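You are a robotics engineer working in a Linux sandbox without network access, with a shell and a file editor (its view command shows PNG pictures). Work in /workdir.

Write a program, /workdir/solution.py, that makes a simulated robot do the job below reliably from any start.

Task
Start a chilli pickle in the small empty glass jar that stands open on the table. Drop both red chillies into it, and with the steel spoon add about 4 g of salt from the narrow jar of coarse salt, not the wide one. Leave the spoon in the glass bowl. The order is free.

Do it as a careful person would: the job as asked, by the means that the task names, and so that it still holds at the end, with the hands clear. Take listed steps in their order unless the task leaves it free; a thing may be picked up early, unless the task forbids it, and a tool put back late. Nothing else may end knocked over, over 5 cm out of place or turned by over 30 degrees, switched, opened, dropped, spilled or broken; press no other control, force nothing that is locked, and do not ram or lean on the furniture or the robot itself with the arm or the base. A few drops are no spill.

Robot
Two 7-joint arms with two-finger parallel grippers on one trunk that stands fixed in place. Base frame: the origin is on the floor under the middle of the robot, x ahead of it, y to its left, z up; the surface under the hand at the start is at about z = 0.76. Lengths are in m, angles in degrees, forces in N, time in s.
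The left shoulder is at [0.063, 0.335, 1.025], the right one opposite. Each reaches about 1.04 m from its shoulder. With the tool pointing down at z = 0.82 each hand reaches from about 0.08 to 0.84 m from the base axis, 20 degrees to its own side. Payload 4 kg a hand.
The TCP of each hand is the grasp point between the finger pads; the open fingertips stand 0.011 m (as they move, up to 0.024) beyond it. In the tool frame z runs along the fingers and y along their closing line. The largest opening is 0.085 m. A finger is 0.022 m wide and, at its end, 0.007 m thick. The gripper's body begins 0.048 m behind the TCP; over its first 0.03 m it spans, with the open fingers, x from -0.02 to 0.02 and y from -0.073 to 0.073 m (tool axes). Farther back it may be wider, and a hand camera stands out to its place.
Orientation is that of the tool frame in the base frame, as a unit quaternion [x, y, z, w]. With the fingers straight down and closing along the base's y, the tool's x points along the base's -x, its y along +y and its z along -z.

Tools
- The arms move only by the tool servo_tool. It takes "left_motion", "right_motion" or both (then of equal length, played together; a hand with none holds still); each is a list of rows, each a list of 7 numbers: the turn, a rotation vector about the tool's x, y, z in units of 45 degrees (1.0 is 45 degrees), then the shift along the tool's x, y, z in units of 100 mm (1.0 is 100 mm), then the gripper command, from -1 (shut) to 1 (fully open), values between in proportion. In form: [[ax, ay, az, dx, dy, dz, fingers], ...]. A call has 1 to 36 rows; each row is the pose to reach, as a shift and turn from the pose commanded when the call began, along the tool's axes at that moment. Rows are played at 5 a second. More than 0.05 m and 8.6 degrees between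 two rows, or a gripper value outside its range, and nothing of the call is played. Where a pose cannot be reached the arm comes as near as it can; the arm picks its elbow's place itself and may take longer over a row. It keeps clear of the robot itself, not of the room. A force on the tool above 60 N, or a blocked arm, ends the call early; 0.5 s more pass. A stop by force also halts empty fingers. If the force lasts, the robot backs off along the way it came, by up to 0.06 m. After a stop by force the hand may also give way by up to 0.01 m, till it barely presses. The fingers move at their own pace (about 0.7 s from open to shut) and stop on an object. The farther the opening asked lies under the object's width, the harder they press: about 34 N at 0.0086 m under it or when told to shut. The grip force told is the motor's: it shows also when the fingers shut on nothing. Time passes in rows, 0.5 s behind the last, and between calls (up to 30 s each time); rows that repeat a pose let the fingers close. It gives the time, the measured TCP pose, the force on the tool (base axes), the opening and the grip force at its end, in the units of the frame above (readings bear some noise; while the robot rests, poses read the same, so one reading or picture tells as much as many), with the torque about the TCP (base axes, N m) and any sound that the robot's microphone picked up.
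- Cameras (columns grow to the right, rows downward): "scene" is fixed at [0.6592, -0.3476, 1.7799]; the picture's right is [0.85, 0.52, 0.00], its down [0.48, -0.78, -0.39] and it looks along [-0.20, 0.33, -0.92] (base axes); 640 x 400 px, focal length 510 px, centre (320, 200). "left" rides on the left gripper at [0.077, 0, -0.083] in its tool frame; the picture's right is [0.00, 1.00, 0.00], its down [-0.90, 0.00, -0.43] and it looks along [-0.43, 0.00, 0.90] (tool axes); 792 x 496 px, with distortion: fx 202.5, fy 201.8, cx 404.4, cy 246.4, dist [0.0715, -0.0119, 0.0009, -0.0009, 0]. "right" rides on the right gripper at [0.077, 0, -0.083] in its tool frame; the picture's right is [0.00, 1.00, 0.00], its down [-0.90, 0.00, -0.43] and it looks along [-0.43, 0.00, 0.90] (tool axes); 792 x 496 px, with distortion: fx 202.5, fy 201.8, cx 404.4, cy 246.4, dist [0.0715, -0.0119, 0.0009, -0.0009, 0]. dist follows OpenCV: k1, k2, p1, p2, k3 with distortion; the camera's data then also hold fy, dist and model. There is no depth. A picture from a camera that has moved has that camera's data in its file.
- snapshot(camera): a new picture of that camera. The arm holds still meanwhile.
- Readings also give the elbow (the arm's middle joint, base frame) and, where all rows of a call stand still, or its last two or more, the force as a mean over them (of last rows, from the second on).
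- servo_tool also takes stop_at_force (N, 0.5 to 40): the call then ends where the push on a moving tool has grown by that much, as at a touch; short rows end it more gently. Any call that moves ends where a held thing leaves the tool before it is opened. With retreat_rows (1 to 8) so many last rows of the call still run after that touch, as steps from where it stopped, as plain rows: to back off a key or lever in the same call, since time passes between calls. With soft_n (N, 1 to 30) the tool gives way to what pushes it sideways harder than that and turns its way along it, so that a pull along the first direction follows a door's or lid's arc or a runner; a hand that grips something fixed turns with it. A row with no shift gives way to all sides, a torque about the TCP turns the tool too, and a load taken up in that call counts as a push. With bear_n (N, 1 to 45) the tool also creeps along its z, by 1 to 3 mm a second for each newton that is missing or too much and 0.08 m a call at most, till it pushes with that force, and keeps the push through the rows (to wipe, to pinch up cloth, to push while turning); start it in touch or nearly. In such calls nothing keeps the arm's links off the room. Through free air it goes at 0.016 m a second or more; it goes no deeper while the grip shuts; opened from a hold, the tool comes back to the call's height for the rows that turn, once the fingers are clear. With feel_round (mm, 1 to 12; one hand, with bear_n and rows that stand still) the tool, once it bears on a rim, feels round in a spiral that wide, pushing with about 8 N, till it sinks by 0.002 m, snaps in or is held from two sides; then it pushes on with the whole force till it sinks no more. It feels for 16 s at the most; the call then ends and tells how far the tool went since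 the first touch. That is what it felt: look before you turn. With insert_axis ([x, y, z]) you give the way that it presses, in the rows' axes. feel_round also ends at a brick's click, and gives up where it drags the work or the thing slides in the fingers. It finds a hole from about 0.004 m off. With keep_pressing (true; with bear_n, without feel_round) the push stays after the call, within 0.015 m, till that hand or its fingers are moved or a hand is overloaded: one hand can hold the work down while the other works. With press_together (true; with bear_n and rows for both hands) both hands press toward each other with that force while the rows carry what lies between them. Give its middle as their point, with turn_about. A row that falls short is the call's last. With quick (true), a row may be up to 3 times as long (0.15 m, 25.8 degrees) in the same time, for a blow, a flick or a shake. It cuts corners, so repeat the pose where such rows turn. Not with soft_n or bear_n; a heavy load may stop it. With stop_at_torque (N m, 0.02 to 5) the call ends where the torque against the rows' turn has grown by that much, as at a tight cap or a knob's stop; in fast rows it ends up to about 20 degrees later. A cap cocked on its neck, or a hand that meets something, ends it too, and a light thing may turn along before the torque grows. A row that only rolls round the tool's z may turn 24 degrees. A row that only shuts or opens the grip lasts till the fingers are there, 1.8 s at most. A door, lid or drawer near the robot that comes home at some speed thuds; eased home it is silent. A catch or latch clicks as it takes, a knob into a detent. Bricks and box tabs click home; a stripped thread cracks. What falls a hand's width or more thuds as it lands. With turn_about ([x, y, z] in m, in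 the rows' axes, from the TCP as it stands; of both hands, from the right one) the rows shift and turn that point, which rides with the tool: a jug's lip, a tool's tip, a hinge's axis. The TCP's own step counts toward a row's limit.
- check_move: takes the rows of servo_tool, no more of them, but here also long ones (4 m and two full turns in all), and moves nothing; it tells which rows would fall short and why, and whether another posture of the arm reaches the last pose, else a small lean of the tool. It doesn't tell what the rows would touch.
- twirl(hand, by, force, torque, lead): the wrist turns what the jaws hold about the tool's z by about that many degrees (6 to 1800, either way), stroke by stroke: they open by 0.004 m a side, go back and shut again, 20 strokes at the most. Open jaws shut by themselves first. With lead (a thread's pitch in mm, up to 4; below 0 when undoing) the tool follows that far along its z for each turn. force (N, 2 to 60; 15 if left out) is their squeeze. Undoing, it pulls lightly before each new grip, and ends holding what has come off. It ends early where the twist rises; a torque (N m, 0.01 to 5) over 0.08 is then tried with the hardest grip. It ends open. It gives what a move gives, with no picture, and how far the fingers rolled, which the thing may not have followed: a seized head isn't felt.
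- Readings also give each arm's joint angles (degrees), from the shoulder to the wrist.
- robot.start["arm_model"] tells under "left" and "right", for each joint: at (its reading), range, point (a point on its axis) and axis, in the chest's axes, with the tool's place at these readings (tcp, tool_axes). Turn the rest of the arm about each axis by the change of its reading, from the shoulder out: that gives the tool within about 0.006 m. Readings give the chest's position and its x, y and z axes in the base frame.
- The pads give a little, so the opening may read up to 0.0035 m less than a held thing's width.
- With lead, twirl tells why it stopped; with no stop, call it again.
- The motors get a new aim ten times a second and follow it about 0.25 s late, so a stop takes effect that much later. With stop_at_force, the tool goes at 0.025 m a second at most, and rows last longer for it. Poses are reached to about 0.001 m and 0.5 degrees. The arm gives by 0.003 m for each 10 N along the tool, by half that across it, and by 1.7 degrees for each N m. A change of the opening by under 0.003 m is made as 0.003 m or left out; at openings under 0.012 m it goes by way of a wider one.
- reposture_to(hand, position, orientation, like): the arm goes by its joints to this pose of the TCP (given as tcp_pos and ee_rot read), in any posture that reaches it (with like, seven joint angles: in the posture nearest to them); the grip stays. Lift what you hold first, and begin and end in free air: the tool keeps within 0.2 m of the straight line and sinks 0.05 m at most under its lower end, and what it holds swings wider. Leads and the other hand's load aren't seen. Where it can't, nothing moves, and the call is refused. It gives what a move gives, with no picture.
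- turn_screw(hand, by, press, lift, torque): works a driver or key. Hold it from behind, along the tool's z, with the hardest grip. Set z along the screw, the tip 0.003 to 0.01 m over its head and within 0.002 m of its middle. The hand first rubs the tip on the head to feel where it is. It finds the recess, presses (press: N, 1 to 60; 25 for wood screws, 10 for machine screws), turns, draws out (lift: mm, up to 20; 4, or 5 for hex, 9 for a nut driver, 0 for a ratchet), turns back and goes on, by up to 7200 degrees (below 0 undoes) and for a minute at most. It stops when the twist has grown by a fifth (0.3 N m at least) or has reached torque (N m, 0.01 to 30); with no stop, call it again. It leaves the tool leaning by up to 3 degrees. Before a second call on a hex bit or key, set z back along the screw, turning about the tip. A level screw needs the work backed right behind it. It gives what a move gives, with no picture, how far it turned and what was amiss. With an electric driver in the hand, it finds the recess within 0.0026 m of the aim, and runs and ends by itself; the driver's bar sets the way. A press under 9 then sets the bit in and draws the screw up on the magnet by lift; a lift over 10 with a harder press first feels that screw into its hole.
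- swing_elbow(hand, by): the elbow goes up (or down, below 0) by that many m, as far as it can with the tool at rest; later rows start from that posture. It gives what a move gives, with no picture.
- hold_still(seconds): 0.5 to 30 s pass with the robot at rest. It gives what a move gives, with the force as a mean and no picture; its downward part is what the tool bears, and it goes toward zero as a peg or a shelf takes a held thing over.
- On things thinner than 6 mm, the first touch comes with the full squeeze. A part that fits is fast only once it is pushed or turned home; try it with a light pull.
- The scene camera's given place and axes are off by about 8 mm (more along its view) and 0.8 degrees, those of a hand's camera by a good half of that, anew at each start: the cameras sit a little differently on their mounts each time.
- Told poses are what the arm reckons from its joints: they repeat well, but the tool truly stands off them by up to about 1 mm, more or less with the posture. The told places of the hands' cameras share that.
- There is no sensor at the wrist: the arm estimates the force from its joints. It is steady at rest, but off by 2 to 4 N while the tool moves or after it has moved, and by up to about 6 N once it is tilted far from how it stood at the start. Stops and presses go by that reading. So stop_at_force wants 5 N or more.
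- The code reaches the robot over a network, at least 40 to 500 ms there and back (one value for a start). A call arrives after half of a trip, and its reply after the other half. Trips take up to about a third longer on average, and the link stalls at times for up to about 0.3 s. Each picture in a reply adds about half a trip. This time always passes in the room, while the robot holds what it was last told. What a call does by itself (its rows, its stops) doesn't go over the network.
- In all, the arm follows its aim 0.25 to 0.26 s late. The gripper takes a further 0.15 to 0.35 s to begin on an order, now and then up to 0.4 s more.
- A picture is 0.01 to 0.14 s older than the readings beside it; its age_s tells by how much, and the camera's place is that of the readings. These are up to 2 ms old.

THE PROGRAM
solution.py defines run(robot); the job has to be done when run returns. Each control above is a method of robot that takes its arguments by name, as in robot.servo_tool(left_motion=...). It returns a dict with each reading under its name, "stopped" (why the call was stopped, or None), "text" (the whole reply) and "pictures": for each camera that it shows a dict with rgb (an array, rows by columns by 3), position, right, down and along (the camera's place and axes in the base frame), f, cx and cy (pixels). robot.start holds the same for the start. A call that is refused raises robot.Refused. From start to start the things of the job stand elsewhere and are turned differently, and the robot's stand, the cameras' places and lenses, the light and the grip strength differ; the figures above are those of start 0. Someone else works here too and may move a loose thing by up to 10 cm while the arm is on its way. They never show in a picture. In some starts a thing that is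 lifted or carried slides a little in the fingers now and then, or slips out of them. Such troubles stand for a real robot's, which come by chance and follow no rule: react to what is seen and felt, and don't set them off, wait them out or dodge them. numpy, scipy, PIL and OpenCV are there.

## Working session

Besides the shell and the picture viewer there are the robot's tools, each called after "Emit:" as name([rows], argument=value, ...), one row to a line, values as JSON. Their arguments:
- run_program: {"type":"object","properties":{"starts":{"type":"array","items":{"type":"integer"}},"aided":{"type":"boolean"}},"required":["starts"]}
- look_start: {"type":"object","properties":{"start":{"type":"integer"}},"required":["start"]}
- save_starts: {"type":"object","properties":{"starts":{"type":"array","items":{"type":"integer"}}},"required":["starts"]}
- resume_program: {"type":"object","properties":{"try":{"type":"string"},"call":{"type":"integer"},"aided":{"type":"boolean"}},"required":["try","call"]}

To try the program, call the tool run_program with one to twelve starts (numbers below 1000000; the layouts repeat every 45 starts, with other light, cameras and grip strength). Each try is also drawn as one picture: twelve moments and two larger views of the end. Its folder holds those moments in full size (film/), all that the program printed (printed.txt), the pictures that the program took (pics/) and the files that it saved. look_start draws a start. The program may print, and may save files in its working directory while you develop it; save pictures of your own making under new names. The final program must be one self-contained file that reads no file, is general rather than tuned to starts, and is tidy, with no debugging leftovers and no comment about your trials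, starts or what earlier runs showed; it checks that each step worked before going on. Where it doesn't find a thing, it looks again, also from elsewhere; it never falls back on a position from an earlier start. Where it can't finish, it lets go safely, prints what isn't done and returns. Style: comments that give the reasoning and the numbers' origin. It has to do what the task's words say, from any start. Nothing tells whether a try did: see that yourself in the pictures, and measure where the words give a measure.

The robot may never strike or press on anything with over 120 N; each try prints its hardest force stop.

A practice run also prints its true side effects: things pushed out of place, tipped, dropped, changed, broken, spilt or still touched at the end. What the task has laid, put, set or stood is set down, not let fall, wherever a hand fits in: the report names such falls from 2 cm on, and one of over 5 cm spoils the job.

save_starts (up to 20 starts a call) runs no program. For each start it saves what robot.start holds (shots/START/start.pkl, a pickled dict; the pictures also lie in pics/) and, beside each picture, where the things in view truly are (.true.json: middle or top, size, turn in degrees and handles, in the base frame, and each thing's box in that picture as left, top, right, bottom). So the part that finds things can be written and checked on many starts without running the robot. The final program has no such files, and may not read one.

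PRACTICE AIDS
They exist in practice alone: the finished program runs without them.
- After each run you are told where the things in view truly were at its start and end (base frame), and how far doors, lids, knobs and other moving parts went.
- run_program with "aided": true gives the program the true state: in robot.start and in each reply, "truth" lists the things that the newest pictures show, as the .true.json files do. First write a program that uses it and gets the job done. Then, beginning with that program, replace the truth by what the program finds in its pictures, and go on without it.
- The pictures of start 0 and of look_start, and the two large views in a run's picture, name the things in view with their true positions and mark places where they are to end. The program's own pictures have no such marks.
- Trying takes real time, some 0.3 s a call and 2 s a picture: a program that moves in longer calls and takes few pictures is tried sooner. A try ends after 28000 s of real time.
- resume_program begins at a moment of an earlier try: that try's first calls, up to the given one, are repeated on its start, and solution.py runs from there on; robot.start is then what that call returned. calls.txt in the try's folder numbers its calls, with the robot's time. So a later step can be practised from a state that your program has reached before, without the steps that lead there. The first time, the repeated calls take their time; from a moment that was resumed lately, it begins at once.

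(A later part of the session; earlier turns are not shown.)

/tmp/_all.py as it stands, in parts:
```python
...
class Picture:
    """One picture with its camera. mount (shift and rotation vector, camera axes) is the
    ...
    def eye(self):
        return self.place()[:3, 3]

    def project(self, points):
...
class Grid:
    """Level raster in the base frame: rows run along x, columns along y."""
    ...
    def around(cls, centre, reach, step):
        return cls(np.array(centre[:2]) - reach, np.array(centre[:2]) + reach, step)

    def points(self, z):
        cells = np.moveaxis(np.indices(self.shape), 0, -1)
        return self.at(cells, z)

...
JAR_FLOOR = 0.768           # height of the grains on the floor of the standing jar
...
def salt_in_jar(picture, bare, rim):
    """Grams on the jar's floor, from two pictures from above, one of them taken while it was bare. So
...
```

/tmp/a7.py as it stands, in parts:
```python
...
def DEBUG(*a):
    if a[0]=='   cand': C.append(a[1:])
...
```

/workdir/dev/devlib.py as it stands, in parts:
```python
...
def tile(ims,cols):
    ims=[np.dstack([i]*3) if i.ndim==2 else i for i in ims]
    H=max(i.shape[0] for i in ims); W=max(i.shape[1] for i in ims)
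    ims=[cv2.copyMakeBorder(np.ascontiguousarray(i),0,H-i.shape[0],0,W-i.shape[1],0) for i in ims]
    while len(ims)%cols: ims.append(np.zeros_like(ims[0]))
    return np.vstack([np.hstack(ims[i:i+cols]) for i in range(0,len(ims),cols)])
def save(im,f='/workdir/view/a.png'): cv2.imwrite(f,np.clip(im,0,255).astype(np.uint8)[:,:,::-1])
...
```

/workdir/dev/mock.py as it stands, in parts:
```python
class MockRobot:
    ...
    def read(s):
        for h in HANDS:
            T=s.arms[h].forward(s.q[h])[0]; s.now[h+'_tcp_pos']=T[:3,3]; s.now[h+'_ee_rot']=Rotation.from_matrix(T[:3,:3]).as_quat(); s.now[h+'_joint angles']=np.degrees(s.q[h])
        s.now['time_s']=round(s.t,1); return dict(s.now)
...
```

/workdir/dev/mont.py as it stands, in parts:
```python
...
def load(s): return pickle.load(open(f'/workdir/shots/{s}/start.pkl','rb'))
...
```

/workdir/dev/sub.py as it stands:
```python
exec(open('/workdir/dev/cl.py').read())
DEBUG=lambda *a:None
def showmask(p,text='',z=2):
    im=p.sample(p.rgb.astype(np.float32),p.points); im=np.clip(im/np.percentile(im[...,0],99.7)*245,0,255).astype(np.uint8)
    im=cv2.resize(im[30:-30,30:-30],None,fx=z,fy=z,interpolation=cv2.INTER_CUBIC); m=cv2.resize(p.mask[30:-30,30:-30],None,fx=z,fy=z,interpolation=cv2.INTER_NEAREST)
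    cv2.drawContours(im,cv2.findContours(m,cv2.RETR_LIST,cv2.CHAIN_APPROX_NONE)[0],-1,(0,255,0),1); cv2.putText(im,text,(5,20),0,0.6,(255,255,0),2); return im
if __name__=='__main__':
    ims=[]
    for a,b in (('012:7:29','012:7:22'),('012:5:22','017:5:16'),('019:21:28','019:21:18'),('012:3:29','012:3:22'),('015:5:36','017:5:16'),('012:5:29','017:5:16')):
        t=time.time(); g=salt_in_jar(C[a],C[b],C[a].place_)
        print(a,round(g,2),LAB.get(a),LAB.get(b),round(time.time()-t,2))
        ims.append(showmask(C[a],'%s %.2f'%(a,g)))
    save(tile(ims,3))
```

```bash
cd /workdir && sed -n 1,250p src/70_salt.py
```

```text
# ---------------------------------------------------------------- the salt

SALT_WANTED = 4.0
SPOON_BALLS = [(0, 0, z, 0.008) for z in (0.06, 0.08, 0.1)] + [(-0.004, 0, z, 0.017) for z in (0.128, 0.153)]
JAR_TILT = 75               # the salt heaps at about 45 degrees, so it gathers at the low wall and stays in
JAR_ROLL = 50               # about the jar's axis, which brings the left camera over its mouth
UPRIGHT, DRAWN_BACK, JUST_SHORT, OVER_SPOON = range(4)      # the jar's poses at the place of scooping
SHOW = (0.018, 0.006, -10)  # where in the salt jar's mouth the spoon is shown to the left camera
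GRAMS_PER_DEPTH = 500       # each mm that the spoon goes further into the heap loads half a gram


def spoon_at(place, azimuth, dip, roll=0.0):
    """Pose of the spoon with its tip at that place."""
    R = axes(heading(azimuth, dip), UP) @ turn([0, 0, 1], roll)
    return pose(place - R @ SPOON_TIP, R)


def spoon_in_jar(jar, depth, low, slant, roll=0.0):
    """Pose of the spoon in the tilted jar: its tip so deep under the rim and so far from the axis
    toward the low wall, its handle steeper than the axis by slant."""
    axis = jar[:3, 2]
    down = -unit(UP - axis * axis[2])
    return spoon_at(jar[:3, 3] - depth * axis + low * down, azimuth_of(-axis), dip_of(-axis) + slant, roll)


def from_behind(spoon):
    """The right hand looks with its camera on top, rolls, and takes the handle's last 40 mm by its flat
    faces. It closes 2 mm high and 1.5 degrees flatter, so it lifts the spoon and doesn't lever it on the rim."""
    in_line = spoon @ pose((0.002, 0, 0.017), turn([0, 1, 0], 1.5))
    grip = in_line @ BY_THE_FACES
    return [shifted(back(in_line, 0.075), 0.02 * UP), back(grip, 0.05), grip, shifted(back(grip, 0.01), 0.09 * UP)]


class Salter(Keeper):
    """The salt lies 90 mm down in a jar with a mouth of 56 mm, where a spoon can't be levelled. So the
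    left hand tilts that jar toward the spoon in the right hand."""

    def __init__(self, robot):
        super().__init__(robot)
        self.salt = 0.0             # grams in the pickle jar
        self.spooned = 0.0          # grams that were seen on the spoon on their way there
        self.bare = None            # picture of its floor without salt and its place then; () if none was to be had
        self.heap = 0.0655          # depth under the tilted jar's rim at which the spoon meets salt
        self.home = None            # pose in which the salt jar stood
        self.slide = np.zeros(3)    # from there to where it left the table
        self.station = None         # its poses for scooping
        self.jar_fit = 0.34         # least score at which the jar is taken as seen in the hand
        self.spoon = None           # pose of the spoon in the glass bowl, as long as that is known

    # -- the spoon

    def see_spoon(self, pictures):
        spoon, fit = find_leaning_spoon(pictures, self.place("glass bowl"))
        self.spoon = spoon if fit > 0.22 else None
        for along in (0, 0.03) * (fit > 0.22):
            self.room.clear(carry(spoon, (0, 0, along)), 0.035)
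        return self.spoon is not None

    def look_for_spoon(self):
        """The free hands look into the glass bowl, then again from elsewhere."""
        for hand in HANDS:
            self.rise(hand)
        for more, dip in ((0, 50), (35, 35)):
            pictures = []
            for hand in (h for h in HANDS if not self.held[h]):
                pictures.append(self.look_at(hand, "glass bowl", more * (1 if hand == "right" else -1), dip))
                if self.see_spoon(pictures):
                    return
                self.rest(hand)
        raise GiveUp("the spoon is not to be seen in the glass bowl")

    def spoon_still_there(self, hand):
        """A last look before the fingers go to the handle."""
        picture = self.still_there("glass bowl", hand)
        if not picture:
            self.spoon = None
            self.find_again("glass bowl", hand)
        return bool(picture) and self.see_spoon([picture])

    def turn_spoon(self, turns):
        """The left hand pinches the handle from above and turns the spoon round in its bowl by one
        of these (penalty, degrees)."""
        def keys(by, dip, side, swing):
            outward = azimuth_of(-self.spoon[:3, 2])
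            z = heading(outward, dip)
            grip = pose(carry(self.spoon, (0, 0, 0.029)) - 0.014 * z, axes(z, side * heading(outward, dip - 90)))
            steps = np.linspace(0, by, 1 + int(np.ceil(abs(by) / swing)))
            arc = [swung(shifted(grip, 0.012 * UP), self.places["glass bowl"], UP, step) for step in steps]
            view = shifted(back(grip, 0.08), 0.02 * UP - 0.07 * heading(outward) * (side > 0))     # the bowl clear of the fingers
            return [view, back(grip, 0.06), grip, *arc, shifted(arc[-1], -0.0115 * UP), shifted(back(arc[-1], 0.05), 0.04 * UP)]

        ways = [(penalty + abs(dip - 70) / 10 + (side < 0), (by, dip, side))
                for penalty, by in turns for dip in (50, 60, 70, 85, 105) for side in (1, -1)]
        index = self.go_best("left", [(p, keys(*way, 30)) for p, way in ways], opening=0.085, skip=("glass bowl",))
        planned = self.spoon
        if not self.spoon_still_there("left") or gap(planned, self.spoon)[0] > 0.025:
            return
        _, over, grip, *arc, down, away = keys(*ways[index][1], 7.5)
        spoon, self.spoon = self.spoon, None
        self.go("left", over, opening=0.036, step=0.015)
        self.go("left", grip, step=0.015)
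        self.grasp("left", "spoon", (0.009, 0.016), inverse(grip) @ spoon, [])
        self.go("left", arc[0], step=0.006)
        self.go("left", *arc[1:], swing=8)
        self.go("left", down, step=0.004)
        self.release("left", 0.036)
        self.go("left", away)
        self.spoon = swung(spoon, self.places["glass bowl"], UP, ways[index][1][0])

    def take_spoon(self):
        """The scoop needs the spoon in line with the right hand. Where its handle points away from
        that hand, the left one turns it first."""
        for _ in range(7):
            if self.spoon is None:
                self.look_for_spoon()
            bowl = self.places["glass bowl"]
            off = wrap(azimuth_of(self.arms["right"].shoulder - bowl) - azimuth_of(-self.spoon[:3, 2]))
            turns = [0] + [wrap(off + more) for more in range(-45, 46, 15)]
            options = [(abs(wrap(by - off)) / 15, from_behind(swung(self.spoon, bowl, UP, by))) for by in turns]
            ranked = self.rank("right", options, 0.036, ("glass bowl", "left"))
            if not ranked:
                raise GiveUp("the right hand cannot get at the spoon")
            costs = {turns[index]: cost for cost, index, _ in ranked[::-1]}
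            if costs.get(0, np.inf) > ranked[0][0] + 8:
                good = sorted(costs, key=costs.get)[:3]
                whole = [(costs[by] + abs(by + more) / 90, by + more) for by in good for more in (0, -360 * np.sign(by))]
                partly = [(30 + abs(by) * (1 - part) / 4, part * by) for _, by in whole[:2] for part in (0.35, 0.6)]
                self.make_way("right", bowl)
                self.turn_spoon(whole + partly)
                continue
            self.make_way("left", bowl)
            planned = self.spoon
            self.go_best("right", [(0, from_behind(planned))], opening=0.036, skip=("glass bowl",))
            if self.spoon_still_there("right") and gap(planned, self.spoon)[0] < 0.025:
                spoon, self.spoon = self.spoon, None
                _, near, grip, up = from_behind(spoon)
                self.go("right", near, grip, step=0.015, swing=8.2)
                self.grasp("right", "spoon", (0.0008, 0.004), pose((0, 0, -0.017)) @ inverse(BY_THE_FACES), SPOON_BALLS)
                self.on_spoon = 0.0
                return self.go("right", up, step=0.02)
        raise GiveUp("the spoon could not be taken")

    def see_held_spoon(self, picture):
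        """The handle slides and turns between the pads now and then. Returns whether they still have
        25 mm of it, and it still lies along them."""
        for more in (0, 12, -12, 24, -24):
            guess = swung(self.in_hand["right"], np.array([0, 0, 0.01]), [0, 1, 0], more)
            seen, fit = fit_held_spoon(picture, self.tool("right"), guess)
            if fit > (0.3 if more else 0.22):
                self.hold("right", seen)
                break
        held = self.in_hand["right"]
        return held[2, 3] < 0 and abs(carry(held, (0, 0, 0.025))[0]) < 0.009 and held[2, 2] > np.cos(np.radians(13))

    def show_spoon(self):
        """The right camera cannot see the spoon past its own finger, so the free left hand looks at it."""
        self.rise("right")
        self.go_best("right", [(0, [self.holding("right", spoon_at(np.array([0.64, 0.03, 1.0]), 75, 5))])])
        self.rise("left")
        return all([self.see_held_spoon(picture) for picture in self.look_from([("left", (0.60, 0.04, 1.07), -10, 45)])])

    def lay_spoon_down(self):
        """Leans the spoon in the glass bowl, 1 mm over where it will rest and with its tip 4 mm short of
        the far wall, so that it doesn't push the bowl."""
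        def options(bowl):
            toward = azimuth_of(self.arms["right"].shoulder - bowl)
            rests = leaning(bowl, np.array([[toward + more, 0, SPOON_OVERHANG + 0.004, 0.001] for more in range(-45, 46, 15)]))
            grips = [self.holding("right", rest) for rest in rests]
            return [(abs(k - 3), [shifted(back(grip, 0.01), 0.09 * UP), shifted(grip, 0.015 * UP), grip, back(grip, 0.055),
                                  from_behind(rest)[0]]) for k, (grip, rest) in enumerate(zip(grips, rests))]

        self.show_spoon()
        self.rest("left")
        index, _ = self.come_to("right", "glass bowl", options, skip=("glass bowl",))
        _, near, grip, *away = options(self.places["glass bowl"])[index][1]
        self.go("right", near, step=0.02)
        self.go("right", grip, step=0.005)
        self.release("right", 0.036)
        self.go("right", *away, step=0.025, swing=8.2)
        self.spoon_still_there("right")

    # -- the salt jar

    def slide_for(self, rim, azimuth):
        """Beyond 0.9 m the shoulder can barely lift the full jar, so that is first drawn in along the
        table. None where something stands in the way."""
        ray = (rim - self.arms["left"].shoulder) * [1, 1, 0]
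        slide = -max(0, np.linalg.norm(ray) - 0.895) / (unit(ray) @ heading(azimuth)) * heading(azimuth)
        foot = np.array([[[*(rim + slide)[:2], TABLE + 0.04, 0.04]]])
        return None if slide.any() and self.room.crowding(foot, 0.005, ("salt jar",)).max() > 0 else slide

    def take_salt_jar(self):
        """From the side and low down, near its centre of mass, where the 3.5 N of its weight cannot
        turn it between the pads. The palm stays just clear of the glass. Where it can, the hand comes
        from a little higher, where its camera sees the rim against the salt."""
        def options(rim):
            toward = azimuth_of(rim - self.arms["left"].shoulder)
            found = []
            for more, dip, rise in itertools.product(range(-60, 61, 12), (20, 26), (0.0, 0.05)):
                short, slide = 0.002 if dip == 20 else 0.0055, self.slide_for(rim, toward + more)
                grip = pose([*rim[:2], TABLE + 0.052] - short * heading(toward + more), axes(heading(toward + more, dip), UP))
                drawn = shifted(grip, 0.002 * UP + (0 if slide is None else slide))
                held = inverse(pose([*rim[:2], TABLE + JAR_HEIGHT], axes(UP, grip[:3, 2]))) @ grip
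                found.append((abs(more) / 25 + (dip - 20) / 2 - rise * 40 + 20 * (slide is None),
                              [shifted(back(grip, 0.095), (0.015 + rise) * UP), shifted(back(grip, 0.055), rise / 2 * UP),
                               grip, drawn, shifted(drawn, 0.14 * UP), *[jar @ held for jar in self.station_at(0.62, 0.18, 0)]]))
            return found

        self.rise("left")
        index, _ = self.come_to("left", "salt jar", options, closer=1, opening=0.085, skip=("salt jar",))
        _, near, grip, drawn, up, *_ = options(self.places["salt jar"])[index][1]
        self.go("left", near, grip, step=0.015)
        jar, self.home = (pose([*where["salt jar"][:2], TABLE + JAR_HEIGHT], axes(UP, grip[:3, 2])) for where in (self.places, self.homes))
        self.slide = (drawn - grip + jar - self.home)[:3, 3] * [1, 1, 0]
        self.grasp("left", "salt jar", (0.069, 0.079), inverse(grip) @ jar, [(0, 0, -0.085, 0.04), (0, 0, -0.03, 0.04)])
        self.station = None
        self.room.glass.pop("salt jar", None)
        self.go("left", *line(grip, drawn, 0.012), up, step=0.02)

    def see_held_jar(self):
        """Whether the jar shows where it should be in the hand. In poor light the score is lower
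        throughout, so the same low score is not doubted twice."""
        seen, fit = fit_held_jar(self.picture("left"), self.in_hand["left"])
        if fit < self.jar_fit or abs(self.opening("left") - self.width["left"]) > 0.004:
            self.jar_fit = min(self.jar_fit, max(0.85 * fit, 0.24))
            return False
        self.hold("left", seen)
        return True

    def jar_sits_well(self):
        """A jar that has slid far would lead the spoon's handle against the left camera."""
        if not self.see_held_jar():
            return False
        camera = carry(inverse(self.in_hand["left"]), (0.077, 0, -0.083))
        DEBUG('   camera in jar frame', camera.round(4))
        return camera[0] < -0.035 and camera[2] < 0.05

    def jar_stage(self):
        return int(np.argmin([np.dot(gap(self.aim["left"], self.holding("left", jar)), (1, 0.003)) for jar in self.station]))

    def move_jar(self, stage):
        """Along the station's poses, from the one that the jar is nearest to."""
        keys, now = [self.holding("left", jar) for jar in self.station], self.jar_stage()
        way = keys[now + 1:stage + 1] if stage > now else keys[stage:now][::-1]
        self.go("left", *way or [keys[stage]], step=0.02, swing=6)

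    def part_hands(self):
        """The jar draws back from the spoon, which first comes to the middle of its mouth."""
```

```bash
cd /workdir && sed -n 251,500p src/70_salt.py
```

```text
        if self.held["left"] and self.station and self.jar_stage() > DRAWN_BACK:
            if self.held["right"] and gap(self.aim["right"], *self.in_jar(self.station[-1], SHOW))[0] > 0.005:
                self.go("right", *self.in_jar(self.station[-1], SHOW), step=0.01, swing=5)
            self.move_jar(DRAWN_BACK)

    def put_salt_jar_back(self):
        """To the place and the turn that it had. It is lowered till the table takes it: the last 8 mm
        by feel, or the last 90 where it may hang lower in the hand than it did."""
        def over(height):
            return self.holding("left", shifted(self.home, self.slide + height * UP))

        if self.station:
            self.move_jar(UPRIGHT)
            self.station = None
            self.go_best("left", [(0, [over(0.15)])], steady=True)
        sure = self.see_held_jar()
        self.go("left", over(0.09), step=0.025)
        if sure:
            self.go("left", over(0.025), step=0.025)
            self.see_held_jar()
            self.go("left", over(0.006), step=0.008)
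        self.move("left", over(-0.002), step=0.002 if sure else 0.004, stop_at_force=8)
        DEBUG('   set down', sure, self.now['stopped'], (self.tool('left') @ self.in_hand['left'])[:3, 3] - self.home[:3, 3], self.now['left_contact_force'])
        if np.linalg.norm(self.slide) > 0.005:
            grazing = shifted(self.tool("left"), 0.0015 * UP)
            self.move("left", grazing, shifted(grazing, -self.slide), shifted(self.tool("left"), -self.slide), step=0.012)
        place = carry(self.tool("left"), self.in_hand["left"][:3, 3])
        self.release("left", 0.085)
        self.note("salt jar", place)
        here = self.aim["left"]
        self.go("left", back(here, 0.055), shifted(back(here, 0.095), 0.065 * UP), step=0.02)
        self.still_there("salt jar", "left")

    # -- scooping

    def station_at(self, x, y, more):
        """Poses of the jar at a place for scooping: upright, tilted but drawn back, and in two steps
        pushed over the spoon. It tilts toward the right hand."""
        middle = np.array([x, y, 1.01])
        forward = azimuth_of(middle - self.arms["left"].shoulder) + more
        upright = pose(middle + 0.06 * UP, axes(UP, heading(forward)))
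        tilted = swung(upright, middle, heading(forward), JAR_TILT)
        tilted = swung(tilted, middle, tilted[:3, 2], -JAR_ROLL)
        away = 0.13 * heading(forward + 90)
        return shifted(upright, away), shifted(tilted, away), back(tilted, 0.027), tilted

    def in_jar(self, jar, *keys):
        return [self.holding("right", spoon_in_jar(jar, *key)) for key in keys]

    def scoop_keys(self, jar, depth):
        """The tip slides along the low wall, 4 mm over the glass, and rises out of the heap."""
        return self.in_jar(jar, (0.045, 0.016, 15), (0.058, 0.0295, 15), (depth, 0.0295, 15),
                           (depth - 0.002, 0.012, 0), (0.068, -0.004, -10), SHOW)

    def shed_keys(self, jar, roll):
        return self.in_jar(jar, (0.068, 0, -5), (0.068, 0, -5, -roll), (0.068, 0, -5), SHOW)

    def work_keys(self, jar):
        return self.in_jar(jar, SHOW) + self.scoop_keys(jar, 0.08) + self.shed_keys(jar, 60)

    def go_to_station(self):
        """The place where both arms move most freely, and that leaves the pickle jar clear."""
        stations = [self.station_at(*at) for at in itertools.product((0.54, 0.62, 0.70), (0.08, 0.16, 0.24), (-15, 0, 15))]
        target = self.places["empty jar"]
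        costs = np.array([50.0 * max(0, 0.2 - np.linalg.norm((jars[1][:3, 3] - target)[:2])) for jars in stations])
        for hand, options in (("left", [[self.holding("left", jar) for jar in jars] for jars in stations]),
                              ("right", [self.work_keys(jars[-1]) for jars in stations])):
            paths = [route([self.aim[hand]] + keys, 0.04, 12) for keys in options]
            postures = self.arms[hand].follow(np.tile(self.joints(hand), (len(paths), 1)), paths)
            costs += self.costs(hand, *postures, self.opening(hand), HANDS)
        DEBUG('   stations', np.sort(costs)[:6].round(1), stations[np.argmin(costs)][-1][:3, 3].round(2), round(azimuth_of(stations[np.argmin(costs)][0][:3, 0])))
        if costs.min() >= 100:
            raise GiveUp("the two hands have no place to work together")
        self.station = stations[np.argmin(costs)]
        self.go("left", *[self.holding("left", jar) for jar in self.station[:2]], swing=6)

    def bring_spoon(self):
        """The spoon waits where the jar's mouth will come. The jar stops just short of it, where the left
        camera sees the spoon's point. Returns whether the spoon still lies well in the hand."""
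        keys = self.work_keys(self.station[-1])
        if not self.can("right", keys):
            self.go_best("right", [(0, [REST["right"] @ BY_THE_FACES] + keys)])
        self.go("right", keys[0])
        self.raise_elbow("right")
        self.move_jar(JUST_SHORT)
        if not self.see_held_spoon(self.picture("left")):
            return False
        self.go("right", *self.in_jar(self.station[-1], SHOW))
        self.move_jar(OVER_SPOON)
        return True

    def weigh_by_eye(self, heaped):
        picture = self.picture("left")
        self.see_held_spoon(picture)
        grams = salt_on_spoon(picture, self.tool("right") @ self.in_hand["right"], heaped)
        DEBUG('   LOAD', heaped, round(grams, 2), self.now['time_s'])
        return grams

    def fill_spoon(self, least, most):
        """Scoops deeper while there is too little, and tips some back while there is too much. A spoon
        rolled by 42 degrees keeps about 3 g, at 54 next to nothing."""
        jar, aim = self.station[-1], (least + most) / 2 if most < 2 else 0.85 * most
        load, roll = self.weigh_by_eye(False), 0
        for remaining in range(10)[::-1]:
            if load < least and remaining > 1:
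                depth = float(np.clip(self.heap + (aim - load / 2) / GRAMS_PER_DEPTH, 0.061, 0.081))
                keys = self.scoop_keys(jar, depth)
                way = route([self.aim["right"]] + keys[:2], 0.012, 6) + route(keys[1:5], 0.006, 5) + line(*keys[4:], 0.012)
                if not self.play("right", way):
                    self.feel("right", False)
                    self.go("right", *keys[3:], step=0.006, swing=5)
                before, load, roll = load, self.weigh_by_eye(True), 0
                self.heap = depth - (load - before / 2) / GRAMS_PER_DEPTH + 0.001 * (load < before + 0.1)
                DEBUG('   scooped', round(depth, 4), 'heap', round(self.heap, 4))
            elif load > most:
                roll = max(roll + 3, np.interp(aim, (0.4, 1.5, 3.0, 4.0), (51, 47, 42, 38))) if remaining else 70
                self.go("right", *self.shed_keys(jar, roll), step=0.017, swing=7.5)
                load = self.weigh_by_eye(False)
                DEBUG('   shed', roll)
            else:
                break
        self.on_spoon = load

    # -- into the pickle jar

    def dump_options(self, rim):
        """The spoon first tips its point up, so that the salt rolls back to its middle. Then it goes down into
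        the jar as it tips forward, its point 7 mm from the far wall and its handle 4 mm over the near rim: the
        grains slide off 30 to 60 mm deep. From the rim's height they would hit the floor hard enough to jolt
        the jar along. Rows: the tip's place ahead of, left of and over the mouth's middle; dip; roll."""
        found = []
        toward = azimuth_of(rim - self.arms["right"].shoulder)
        for more, steep, lifted in itertools.product(range(-15, 76, 15), (52, 44, 36), (-16, -6, 5)):
            half, full = (0.003 - 0.0605 * np.tan(np.radians(dip)) for dip in (15 + steep / 2, steep))
            rows = ((0.06, 0.03, 0.125 - 0.003 * lifted, lifted, 0), (0.06, 0.03, 0.11, 5, 0), (0.022, 0, 0.013, 7, 0),
                    (0.024, 0, -0.005, 15, 0), (0.025, 0, -0.018, 23, 0), (0.029, 0, -0.032, 30, 0),
                    (0.030, 0, half, 15 + steep / 2, 0), (0.030, 0, full, steep, 0),
                    (0.025, 0, full + 0.015, steep, -35), (0.023, 0, full + 0.018, steep, -70), (0.018, 0, 0.03, steep, -70))
            level = axes(UP, heading(toward + more))
            keys = [spoon_at(rim + level @ place, toward + more, dip, roll) for *place, dip, roll in rows]
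            found.append((abs(more - 40) / 25 + (52 - steep) / 3 + (lifted + 16) / 3, [self.holding("right", key) for key in keys]))
        return found

    def empty_spoon(self):
        index, _ = self.come_to("right", "empty jar", self.dump_options, closer=1, skip=("empty jar",),
                                steady=True, step=0.025, swing=5)
        _, _, over, *inside, out = self.dump_options(self.places["empty jar"])[index][1]
        self.go("right", *line(self.aim["right"], over, 0.02), *route([over] + inside, 0.022, 8.2), *line(inside[-1], out, 0.02), swing=8.3)
        load, self.on_spoon = self.on_spoon, 0.0
        self.salt, self.spooned = self.salt + load, self.spooned + load
        self.count_salt()
        DEBUG('   SALT load %.2f spooned %.2f total %.2f' % (load, self.spooned, self.salt), self.now['time_s'])

    def top_views(self, rim):
        """Poses from which the right camera sees the jar's whole floor through its mouth, past the fingers."""
        toward = azimuth_of(rim - self.arms["right"].shoulder)
        mount = inverse(self.pictures[1].tool) @ self.pictures[1].place()
        found = []
        for more, (dip, roll), side, z in itertools.product(range(-30, 61, 15), ((33, 62), (42, 70)), (-1, 1), (1.0, 1.04, 1.09)):
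            R = axes(heading(toward + more, dip), UP) @ turn([0, 0, 1], side * roll)
            eye = np.array([*rim[:2], z]) - 0.012 * heading(toward + more)
            found.append((abs(more - 20) / 30 + (z - 1) * 60, [pose(eye - R @ mount[:3, 3], R)]))
        return found

    def look_into_jar(self, views):
        """A picture of the pickle jar's floor and the jar's place, or () where the camera cannot be brought
        over it. From more than 22 mm off its axis the neck hides part of the floor."""
        for _ in range(3):
            try:
                self.go_best("right", views(self.places["empty jar"]), steady=True)
            except GiveUp:
                break
            TAG('count')
            picture = self.view("right")
            place, score = find_vessel([picture], "empty jar", self.places["empty jar"], 0.04)
            DEBUG('   top view', place.round(4), round(score, 2), TRUTH('empty jar'))
            if score < 0.35:
                self.find_again("empty jar", "right")
                continue
            self.note("empty jar", place)
            if np.linalg.norm((picture.eye - place)[:2]) < 0.022:
                return picture, place
        return ()

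    def count_salt(self):
        """Corrects the estimate by a count in the jar, seen just as its bare floor was. The count is twice as
        exact as the guess on the spoon, but less so where the jar has shifted to other cloth. It is never let
        stray far from that guess, so that one which misses grains cannot go on asking for more."""
        if not self.bare:
            return
        bare, stood = self.bare
        seen = self.look_into_jar(lambda rim: [(0, [shifted(bare.tool, rim - stood)])])
        if seen:
            counted, trust = salt_in_jar(seen[0], bare, seen[1]), np.interp(np.linalg.norm(seen[1] - stood), (0.005, 0.05), (0.85, 0))
            DEBUG('   counted %.2f trust %.2f' % (counted, trust))
            self.salt = float(np.clip(self.salt + trust * (counted - self.salt), 0.7 * self.spooned, 1.5 * self.spooned))

    def add_salt(self):
        """Salt can't be taken out again, and the amount on the spoon is known less well than that in the
        jar. So the first spoonful is a little short, and smaller ones make up for what is counted."""
        self.place("empty jar"), self.place("salt jar")
        for _ in range(40):
            self.part_hands()
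            missing = SALT_WANTED - self.salt
            if missing < 0.4:
                return
            if not self.held["right"]:
                self.return_salt_jar()
                self.take_spoon()
                if not self.show_spoon():
                    self.lay_spoon_down()
            elif self.on_spoon:
                self.empty_spoon()
            elif not self.held["left"]:
                self.rest("right")
                self.take_salt_jar()
            elif not self.jar_sits_well():
                self.return_salt_jar()
            elif not self.station:
                self.go_to_station()
            elif self.bare is None:
                self.bare = self.look_into_jar(self.top_views)
            elif self.bring_spoon():
                self.fill_spoon(0.65 * missing if missing > 2.5 else max(missing - 0.35, 0.15), 0.9 * missing + 0.25)
            else:
                self.return_salt_jar()
                self.lay_spoon_down()
        raise GiveUp("only about %.1f g are in the jar" % self.salt)

    def return_salt_jar(self):
        if self.held["left"] == "salt jar":
            self.part_hands()
            self.rest("right")
            self.put_salt_jar_back()
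            self.rise("left")

    def return_spoon(self):
        if self.held["right"] == "spoon":
            self.lay_spoon_down()
        if self.spoon is None:
            self.look_for_spoon()
```

```bash
cd /workdir && cat dev/pairs2.py dev/cnt.py dev/devlib.py dev/debug.py; python3 - <<'E'
import numpy as np
D=[(11,15,78),(7,7,61),(8,10,63),(9,11,69),(10,13,73),(9,10,70),(10,11,68),(8,11,55),(6,4,56),(6,5,55),(7,10,45)]
D=np.array(D,float)
A=D[:,1:];y=D[:,0]
c,res,_,_=np.linalg.lstsq(A,y,rcond=None);print(c, (A@c-y).round(2)); s2=np.sum((A@c-y)**2)/(len(y)-2); print(np.sqrt(np.diag(s2*np.linalg.inv(A.T@A))))
print((A@[.33,.08]-y).round(2))
E
```

```text
exec(open('/workdir/dev/devlib.py').read()); DEBUG=lambda *a:None
import re
out=pickle.load(open('/workdir/dev/pairs2.pkl','rb')) if os.path.exists('/workdir/dev/pairs2.pkl') else {}
for run in sys.argv[1:]:
  for d in sorted(glob.glob(f'/workdir/runs/{run}_start*')):
    s=int(d.split('start')[-1]); bare=None
    for p in [p for p in metapics(s,run) if p.tag=='count']:
        place,score=find_vessel([p],'empty jar',p.m['places']['empty jar'],0.04)
        if np.linalg.norm((p.eye-place)[:2])>0.022 or score<0.35: continue
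        if bare is None: bare,stood=p,place; continue
        k='%s:%d:%d'%(run,s,p.k); out[k]=(p.__dict__,bare.__dict__,place,stood); print(k,round(salt_in_jar(p,bare,place),2),round(1000*np.linalg.norm(place-stood)),round(p.eye[2],3))
pickle.dump(out,open('/workdir/dev/pairs2.pkl','wb'))
# cnt.py COLS run:start ... : count pictures with the program's mask (left: plain, right: outlined)
exec(open('/workdir/dev/sub.py').read().split("if __name__")[0])
cols=int(sys.argv[1]); ims=[]; Z=float(os.environ.get('Z',2))
for a in sys.argv[2:]:
    run,s,*only=a.split(':'); P=[p for p in metapics(int(s),run) if p.tag=='count']
    bare=None
    for p in P:
        place,score=find_vessel([p],'empty jar',p.m['places']['empty jar'],0.04)
        if np.linalg.norm((p.eye-place)[:2])>0.022 or score<0.35: continue
        if bare is None: bare,stood=p,place; continue
        if only and (str(p.k) not in only) and not (only==['last'] and p is P[-1]): continue
        g=salt_in_jar(p,bare,place); t='%s:%s:%d %.2f moved %.0f'%(run,s,p.k,g,1000*np.linalg.norm(place-stood)); print(t)
        if os.environ.get('PLAIN'): p.mask=p.mask*0
        ims.append(showmask(p,t,Z))
save(tile(ims,cols))
import glob,json,os,sys,time,pickle
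def loadsrc(upto='99'):
    src=''.join(open(f).read() for f in sorted(glob.glob('/workdir/src/*.py')) if os.path.basename(f)[:2]<=upto)
    open('/tmp/_all.py','w').write(src)
    return compile(src,'/tmp/_all.py','exec')
exec(loadsrc()); np.set_printoptions(suppress=True,linewidth=200); DEBUG=print
def new_mounts(): return {n:np.zeros(6) for n in('left','right','scene')}
def loadpic(f,mounts,opening=0.085):
    d=json.load(open(f[:-4]+'.json')); d['rgb']=cv2.imread(f)[:,:,::-1].copy(); n=f[:-4].split('_')[-1]
    p=Picture(d,mounts[n],n,None,opening); p.tool=p.told@inverse(CAM); p.file=f; return p
def draw(im,p,pts,col=(0,255,0),sc=1,off=(0,0)):
    for u,v in (p.project(pts)-off+0.5)*sc-0.5:
        if abs(u)<1e4 and abs(v)<1e4: cv2.circle(im,(int(round(u)),int(round(v))),1,col,-1)
def zoom(p,box,sc): 
    x0,y0,x1,y1=box; return cv2.resize(p.rgb[y0:y1,x0:x1],None,fx=sc,fy=sc,interpolation=cv2.INTER_CUBIC)
def tile(ims,cols):
    ims=[np.dstack([i]*3) if i.ndim==2 else i for i in ims]
    H=max(i.shape[0] for i in ims); W=max(i.shape[1] for i in ims)
    ims=[cv2.copyMakeBorder(np.ascontiguousarray(i),0,H-i.shape[0],0,W-i.shape[1],0) for i in ims]
    while len(ims)%cols: ims.append(np.zeros_like(ims[0]))
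    return np.vstack([np.hstack(ims[i:i+cols]) for i in range(0,len(ims),cols)])
def save(im,f='/workdir/view/a.png'): cv2.imwrite(f,np.clip(im,0,255).astype(np.uint8)[:,:,::-1])
def truth(s):
    th={}
    for c in ['scene','left','right']:
        for t in json.load(open(f'/workdir/shots/{s}/pics/000_{c}.true.json'))['things']:
            th.setdefault((t['name'],tuple(t['centre'])),t)
    return list(th.values())
def tfind(s,name): return [t for t in truth(s) if t['name']==name]
def survey(s,run='009'):
    f=f'/workdir/dev/cache_{run}_{s}.pkl'; m=new_mounts()
    pics=[loadpic(x,m) for x in sorted(glob.glob(f'/workdir/runs/{run}_start{s}/pics/*.png')) if 'scene' not in x][:6]
    if os.path.exists(f):
        for k,v in pickle.load(open(f,'rb')).items(): m[k][:]=v
    else:
        t=time.time(); n=calibrate(pics,m); print('cal',s,n,round(time.time()-t,1)); pickle.dump(m,open(f,'wb'))
    return pics
CAM=pose((0.077,0,-0.083),Rotation.from_matrix(np.column_stack([[0,1,0],[-.9026,0,-.4305],[-.4305,0,.9026]])).as_matrix())
def runpics(s,run):
    P=survey(s,run); m={p.name:p.mount for p in P}; out={}
    for f in sorted(glob.glob(f'/workdir/runs/{run}_start{s}/pics/*.png')):
        if 'scene' in f: continue
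        p=loadpic(f,m); p.tool=p.told@inverse(CAM); out[os.path.basename(f)[:3] if '000' not in os.path.basename(f) else p.name]=p
    return out
def metapics(s,run):
    """pictures of a run that saved metas.pkl, in the order taken"""
    d=f'/workdir/runs/{run}_start{s}'; M=pickle.load(open(d+'/metas.pkl','rb'))
    files=[f for f in sorted(glob.glob(d+'/pics/*.png')) if 'scene' not in f]; out=[]
    for k,m in enumerate(M):
        cand=[f for f in files if f.endswith(m['name']+'.png')]
        f=min(cand,key=lambda f:np.linalg.norm(np.array(json.load(open(f[:-4]+'.json'))['position'])-m['told'][:3,3])>1e-6); files.remove(f)
        p=loadpic(f,{m['name']:(m['mount'] if k>5 else [x for x in M if x['name']==m['name']][-1]['mount']).copy()},m['opening']); p.tool=m['tools'][m['name']]; p.m=m; p.tag=m['tag']; p.k=k; p.s=s; out.append(p)
    return out

import pickle as _pickle
_last = {}
def DEBUG(*a):
    np.set_printoptions(suppress=True, linewidth=200)
    with open('log.txt', 'a') as f: print(*a, file=f)
def TRUTH(name):
    return [t['centre'] for t in _last.get('truth') or [] if t['name'] == name]
def _picture(self, camera, reply=None, _plain=Hands.picture):
    import sys
    reply = reply or self.robot.snapshot(camera=camera)
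    p = _plain(self, camera, reply); _last['truth'] = reply.get('truth'); n = _last['n'] = _last.get('n', -1) + 1
    chain = []; f = sys._getframe(1)
    while f and len(chain) < 4: chain.append(f.f_code.co_name); f = f.f_back
    meta = dict(name=camera, told=p.told, mount=p.mount.copy(), opening=p.opening, tools={h: self.tool(h) for h in HANDS}, in_hand=dict(getattr(self, 'in_hand', {})),
                load=dict(self.load), places=dict(getattr(self, 'places', {})), truth=_last['truth'], chain=chain, tag=_last.pop('tag', ''), time=self.now['time_s'])
    _last.setdefault('metas', []).append(meta)
    with open('metas.pkl', 'wb') as f: _pickle.dump(_last['metas'], f)
    DEBUG('      pic', n, camera, self.now['time_s'], meta['tag'], chain[:3])
    return p
Hands.picture = _picture
def TAG(t): _last['tag'] = t
class _Logged:
    def __init__(s, robot, hands): s.r, s.h, s.start, s.Refused = robot, hands, robot.start, robot.Refused
    def __getattr__(s, name):
        def call(**k):
            import sys
            r = getattr(s.r, name)(**k)
            if name != 'snapshot':
                hs = [h for h in HANDS if h + '_motion' in k or k.get('hand') == h] or HANDS
                chain = []; f = sys._getframe(1)
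                while f and len(chain) < 6: chain.append(f.f_code.co_name); f = f.f_back
                with open('moves.txt', 'a') as f:
                    print(r['time_s'], name, [c for c in chain if c not in ('play', 'move', 'go')][:3], *[(h, len(k.get(h + '_motion', [])), r[h + '_tcp_pos'], np.round(r[h + '_joint angles']).astype(int).tolist(), r[h + '_gripper_width'], r[h + '_contact_force']) for h in hs],
                          r['stopped'], [l for l in r['text'].split('\n') if not l.startswith(('left_', 'right_', 'time_s', 'chest', 'truth'))], file=f)
            return r
        return call
def _init(self, robot, _plain=Hands.__init__): _plain(self, _Logged(robot, self))
Hands.__init__ = _init
[0.32077516 0.08174584] [ 0.19  0.23  0.36  0.17  0.14 -0.07 -0.91  0.02 -0.14  0.1  -0.11]
[0.0432591 0.0069374]
[ 0.19  0.19  0.34  0.15  0.13 -0.1  -0.93  0.03 -0.2   0.05 -0.1 ]
```

```bash
cd /workdir && cat > dev/lab.py <<'E'
exec(open('/workdir/dev/devlib.py').read()); DEBUG=lambda *a:None
LAB={'025:4:35':(5,25),'025:20:33':(7,21),'025:23:50':(8,24),'025:29:40':(2,26),'025:28:47':(4,28),'025:5:81':(6,21),'025:21:27':(5,23),
'021:0:27':(3,30),'021:21:20':(2,26),'021:21:28':(5,28),'021:29:21':(6,20),'021:47:20':(2,30)}
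G={k:.32*b+.082*s for k,(b,s) in LAB.items()}
G.update({'020:26:20':3.34,'020:26:34':3.98,'020:27:20':3.18,'020:27:34':3.91,'020:23:28':4.49,'020:24:20':2.99,'020:24:30':4.52})
def mk(d):
    p=Picture.__new__(Picture); p.__dict__.update(d); return p
PAIRS={k:(mk(a),mk(b),pl,st) for k,(a,b,pl,st) in pickle.load(open('/workdir/dev/pairs2.pkl','rb')).items()}
E
python3 - <<'E'
exec(open('/workdir/dev/lab.py').read())
for k,(p,b,pl,st) in PAIRS.items():
    g=salt_in_jar(p,b,pl)
    gr=np.log(b.rgb[...,1].astype(np.float32)+8)
    print(k,round(g,2),round(G.get(k,0),2), round(g/G[k],2) if k in G else '', 'eye',round(p.eye[2],3),'moved',round(1000*np.linalg.norm(pl-st)), 'max',p.rgb[200:300,350:450].max((0,1)))
E
```

```text
020:23:28 4.5 4.49 1.0 eye 1.001 moved 10 max [224 194 190]
020:24:20 2.92 2.99 0.98 eye 1.0 moved 0 max [255 255 255]
020:24:30 4.22 4.52 0.93 eye 1.0 moved 0 max [240 242 238]
020:26:20 3.36 3.34 1.01 eye 0.999 moved 0 max [210 200 197]
020:26:34 4.04 3.98 1.02 eye 0.999 moved 0 max [229 219 216]
020:27:20 3.22 3.18 1.01 eye 1.0 moved 0 max [255 247 247]
020:27:34 3.86 3.91 0.99 eye 0.999 moved 0 max [228 219 219]
020:27:56 3.94 0  eye 0.999 moved 0 max [250 241 241]
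021:0:27 4.13 3.42 1.21 eye 1.0 moved 0 max [235 214 220]
021:21:20 3.47 2.77 1.25 eye 1.001 moved 0 max [197 174 160]
021:21:28 4.63 3.9 1.19 eye 1.001 moved 0 max [184 158 147]
021:28:26 3.02 0  eye 1.0 moved 0 max [216 204 217]
021:28:38 3.4 0  eye 0.999 moved 0 max [195 184 197]
021:28:61 3.52 0  eye 1.0 moved 0 max [197 195 207]
021:28:68 3.89 0  eye 1.0 moved 0 max [237 234 246]
021:29:21 4.53 3.56 1.27 eye 0.999 moved 15 max [255 255 255]
021:4:23 3.52 0  eye 1.0 moved 18 max [222 202 198]
021:4:32 9.11 0  eye 1.001 moved 59 max [213 196 190]
021:47:20 4.05 3.1 1.31 eye 1.0 moved 12 max [209 169 159]
021:6:21 3.0 0  eye 1.0 moved 17 max [228 203 213]
021:6:32 4.3 0  eye 1.001 moved 74 max [255 251 254]
025:20:33 4.83 3.96 1.22 eye 0.999 moved 0 max [217 190 188]
025:21:27 3.78 3.49 1.08 eye 1.0 moved 0 max [200 172 162]
025:23:50 4.42 4.53 0.98 eye 1.001 moved 0 max [232 203 199]
025:28:31 2.44 0  eye 1.001 moved 0 max [150 132 140]
025:28:40 3.37 0  eye 1.001 moved 0 max [213 209 221]
025:28:47 3.58 3.58 1.0 eye 1.0 moved 0 max [216 215 227]
025:29:33 3.56 0  eye 0.999 moved 0 max [255 255 251]
025:29:40 3.63 2.77 1.31 eye 0.999 moved 0 max [255 255 251]
025:4:35 3.8 3.65 1.04 eye 1.0 moved 0 max [208 194 179]
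025:5:81 3.85 3.64 1.06 eye 0.998 moved 0 max [255 255 255]
```

```bash
cd /workdir && cat > /tmp/s1.py <<'E'
exec(open('/workdir/dev/lab.py').read())
def flat(p,b,rim,step=0.000125,R=0.04):
    grid=Grid.around(rim,R,step); pts=grid.points(JAR_FLOOR)
    px=p.project(pts).astype(np.float32)
    return cv2.remap(p.rgb,px,None,cv2.INTER_LANCZOS4)
ims=[]
for k in sys.argv[2:]:
    p,b,pl,st=PAIRS[k]; im=flat(p,b,pl).astype(np.float32)
    g=im[...,1:].mean(2); lo,hi=np.percentile(g,20),np.percentile(g,99.7); g=np.clip((g-lo)/(hi-lo),0,1)*255
    g=np.dstack([g]*3).astype(np.uint8).copy(); cv2.putText(g,k,(5,20),0,0.6,(255,255,0),2); ims.append(g)
save(tile(ims,int(sys.argv[1])))
E
python3 /tmp/s1.py 2 025:29:40 021:47:20 021:21:20 020:26:20
```

```text
(no output)
```

View /workdir/view/a.png

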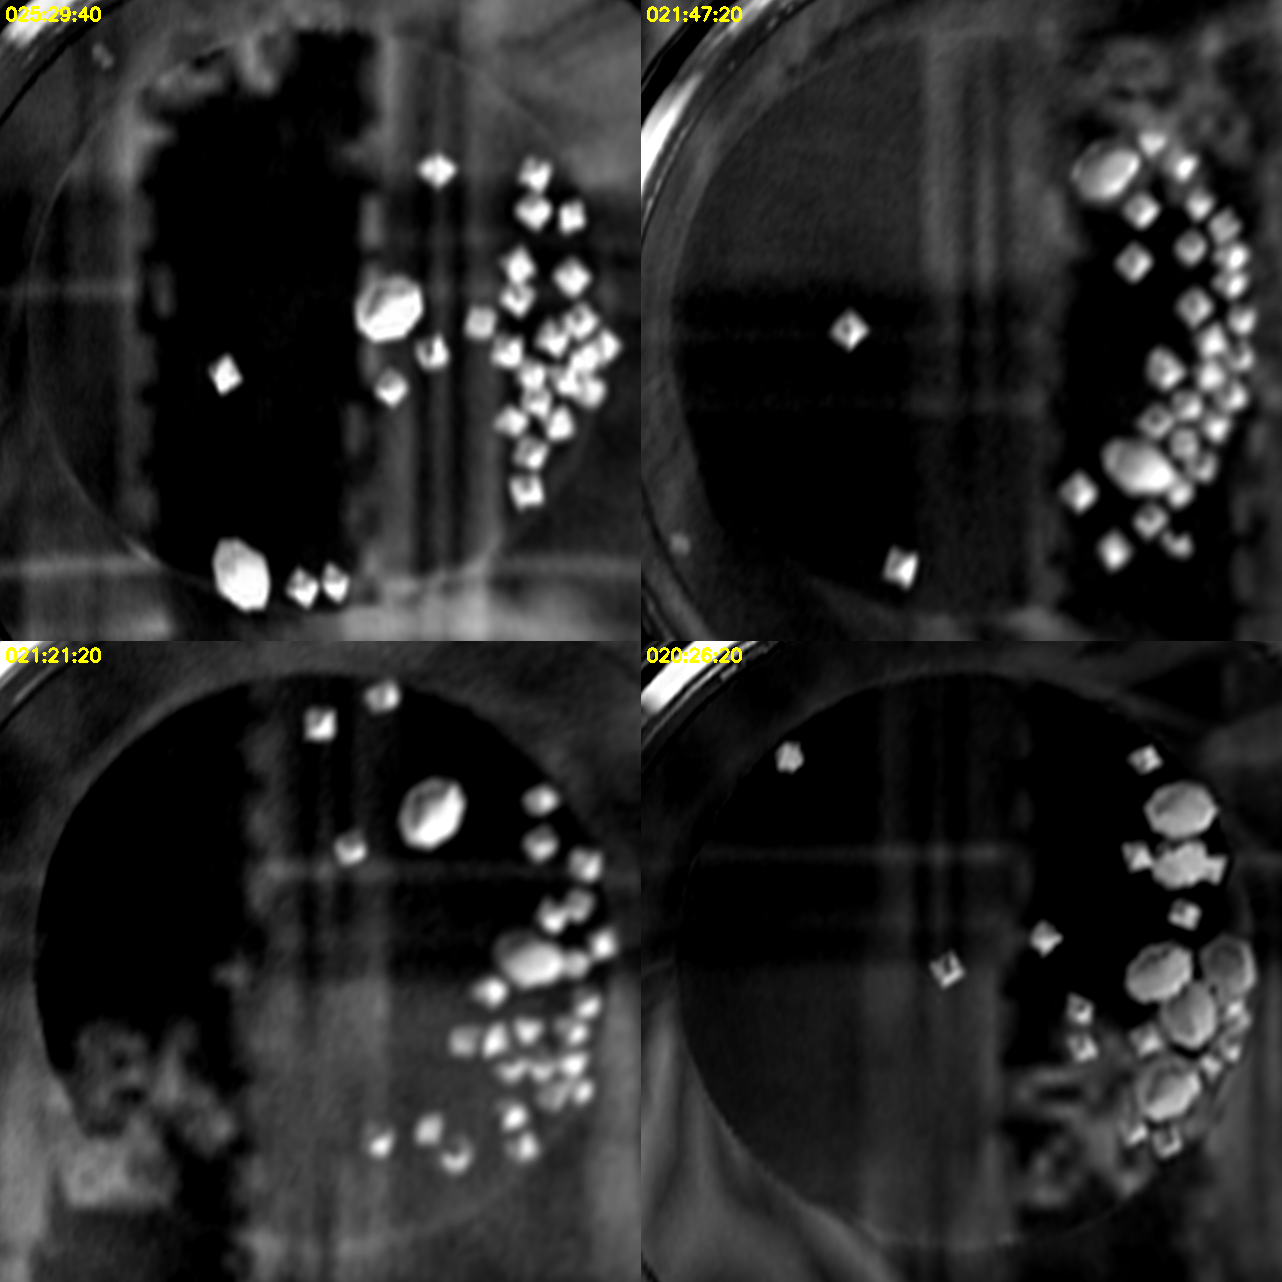

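```bash
cd /workdir && python3 - <<'E'
exec(open('/workdir/dev/lab.py').read())
for k,(p,b,pl,st) in PAIRS.items():
    pts=np.array([[pl[0],pl[1],JAR_FLOOR],[pl[0]+.001,pl[1],JAR_FLOOR],[pl[0],pl[1]+.001,JAR_FLOOR]]); q=p.project(pts)
    print(k,p.rgb.shape,p.focal.round(1),q[0].round(),np.linalg.norm(q[1:]-q[0],axis=1).round(2))
E
```

```text
020:23:28 (496, 792, 3) [202.5 201.8] [633. 259.] [1.43 2.09]
020:24:20 (496, 792, 3) [202.5 201.8] [599. 223.] [1.46 1.65]
020:24:30 (496, 792, 3) [202.5 201.8] [601. 224.] [1.47 1.66]
020:26:20 (496, 792, 3) [202.5 201.8] [594. 217.] [1.27 1.77]
020:26:34 (496, 792, 3) [202.5 201.8] [593. 218.] [1.27 1.76]
020:27:20 (496, 792, 3) [202.5 201.8] [624. 273.] [1.43 2.01]
020:27:34 (496, 792, 3) [202.5 201.8] [623. 274.] [1.43 2.  ]
020:27:56 (496, 792, 3) [202.5 201.8] [627. 275.] [1.45 2.04]
021:0:27 (496, 792, 3) [202.5 201.8] [593. 225.] [1.3  1.71]
021:21:20 (496, 792, 3) [202.5 201.8] [595. 220.] [1.33 1.71]
021:21:28 (496, 792, 3) [202.5 201.8] [595. 219.] [1.33 1.71]
021:28:26 (496, 792, 3) [202.5 201.8] [621. 276.] [1.41 1.98]
021:28:38 (496, 792, 3) [202.5 201.8] [621. 277.] [1.42 1.99]
021:28:61 (496, 792, 3) [202.5 201.8] [621. 277.] [1.41 1.98]
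021:28:68 (496, 792, 3) [202.5 201.8] [623. 277.] [1.42 2.  ]
021:29:21 (496, 792, 3) [202.5 201.8] [623. 271.] [1.38 2.03]
021:4:23 (496, 792, 3) [202.5 201.8] [616. 270.] [1.31 1.98]
021:4:32 (496, 792, 3) [202.5 201.8] [603. 280.] [1.27 1.84]
021:47:20 (496, 792, 3) [202.5 201.8] [598. 281.] [1.33 1.75]
021:6:21 (496, 792, 3) [202.5 201.8] [591. 218.] [1.25 1.73]
021:6:32 (496, 792, 3) [202.5 201.8] [595. 225.] [1.27 1.75]
025:20:33 (496, 792, 3) [202.5 201.8] [624. 271.] [1.33 2.07]
025:21:27 (496, 792, 3) [202.5 201.8] [594. 221.] [1.33 1.7 ]
025:23:50 (496, 792, 3) [202.5 201.8] [628. 272.] [1.45 2.02]
025:28:31 (496, 792, 3) [202.5 201.8] [592. 227.] [1.26 1.72]
025:28:40 (496, 792, 3) [202.5 201.8] [592. 228.] [1.26 1.72]
025:28:47 (496, 792, 3) [202.5 201.8] [593. 226.] [1.26 1.73]
025:29:33 (496, 792, 3) [202.5 201.8] [622. 270.] [1.32 2.05]
025:29:40 (496, 792, 3) [202.5 201.8] [622. 268.] [1.32 2.05]
025:4:35 (496, 792, 3) [202.5 201.8] [621. 272.] [1.34 2.02]
025:5:81 (496, 792, 3) [202.5 201.8] [183. 272.] [2.07 1.37]
```

```bash
cd /workdir && python3 /tmp/s1.py 2 020:23:28 020:24:20 020:24:30 020:26:34 && cp view/a.png view/b1.png && python3 /tmp/s1.py 2 020:27:20 020:27:34 021:0:27 021:21:28 && cp view/a.png view/b2.png && python3 /tmp/s1.py 2 021:28:26 021:28:68 021:29:21 021:4:23 && cp view/a.png view/b3.png && python3 /tmp/s1.py 2 021:6:21 025:20:33 025:21:27 025:23:50 && cp view/a.png view/b4.png && python3 /tmp/s1.py 2 025:28:31 025:28:47 025:4:35 025:5:81 && cp view/a.png view/b5.png
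```

```text
(no output)
```

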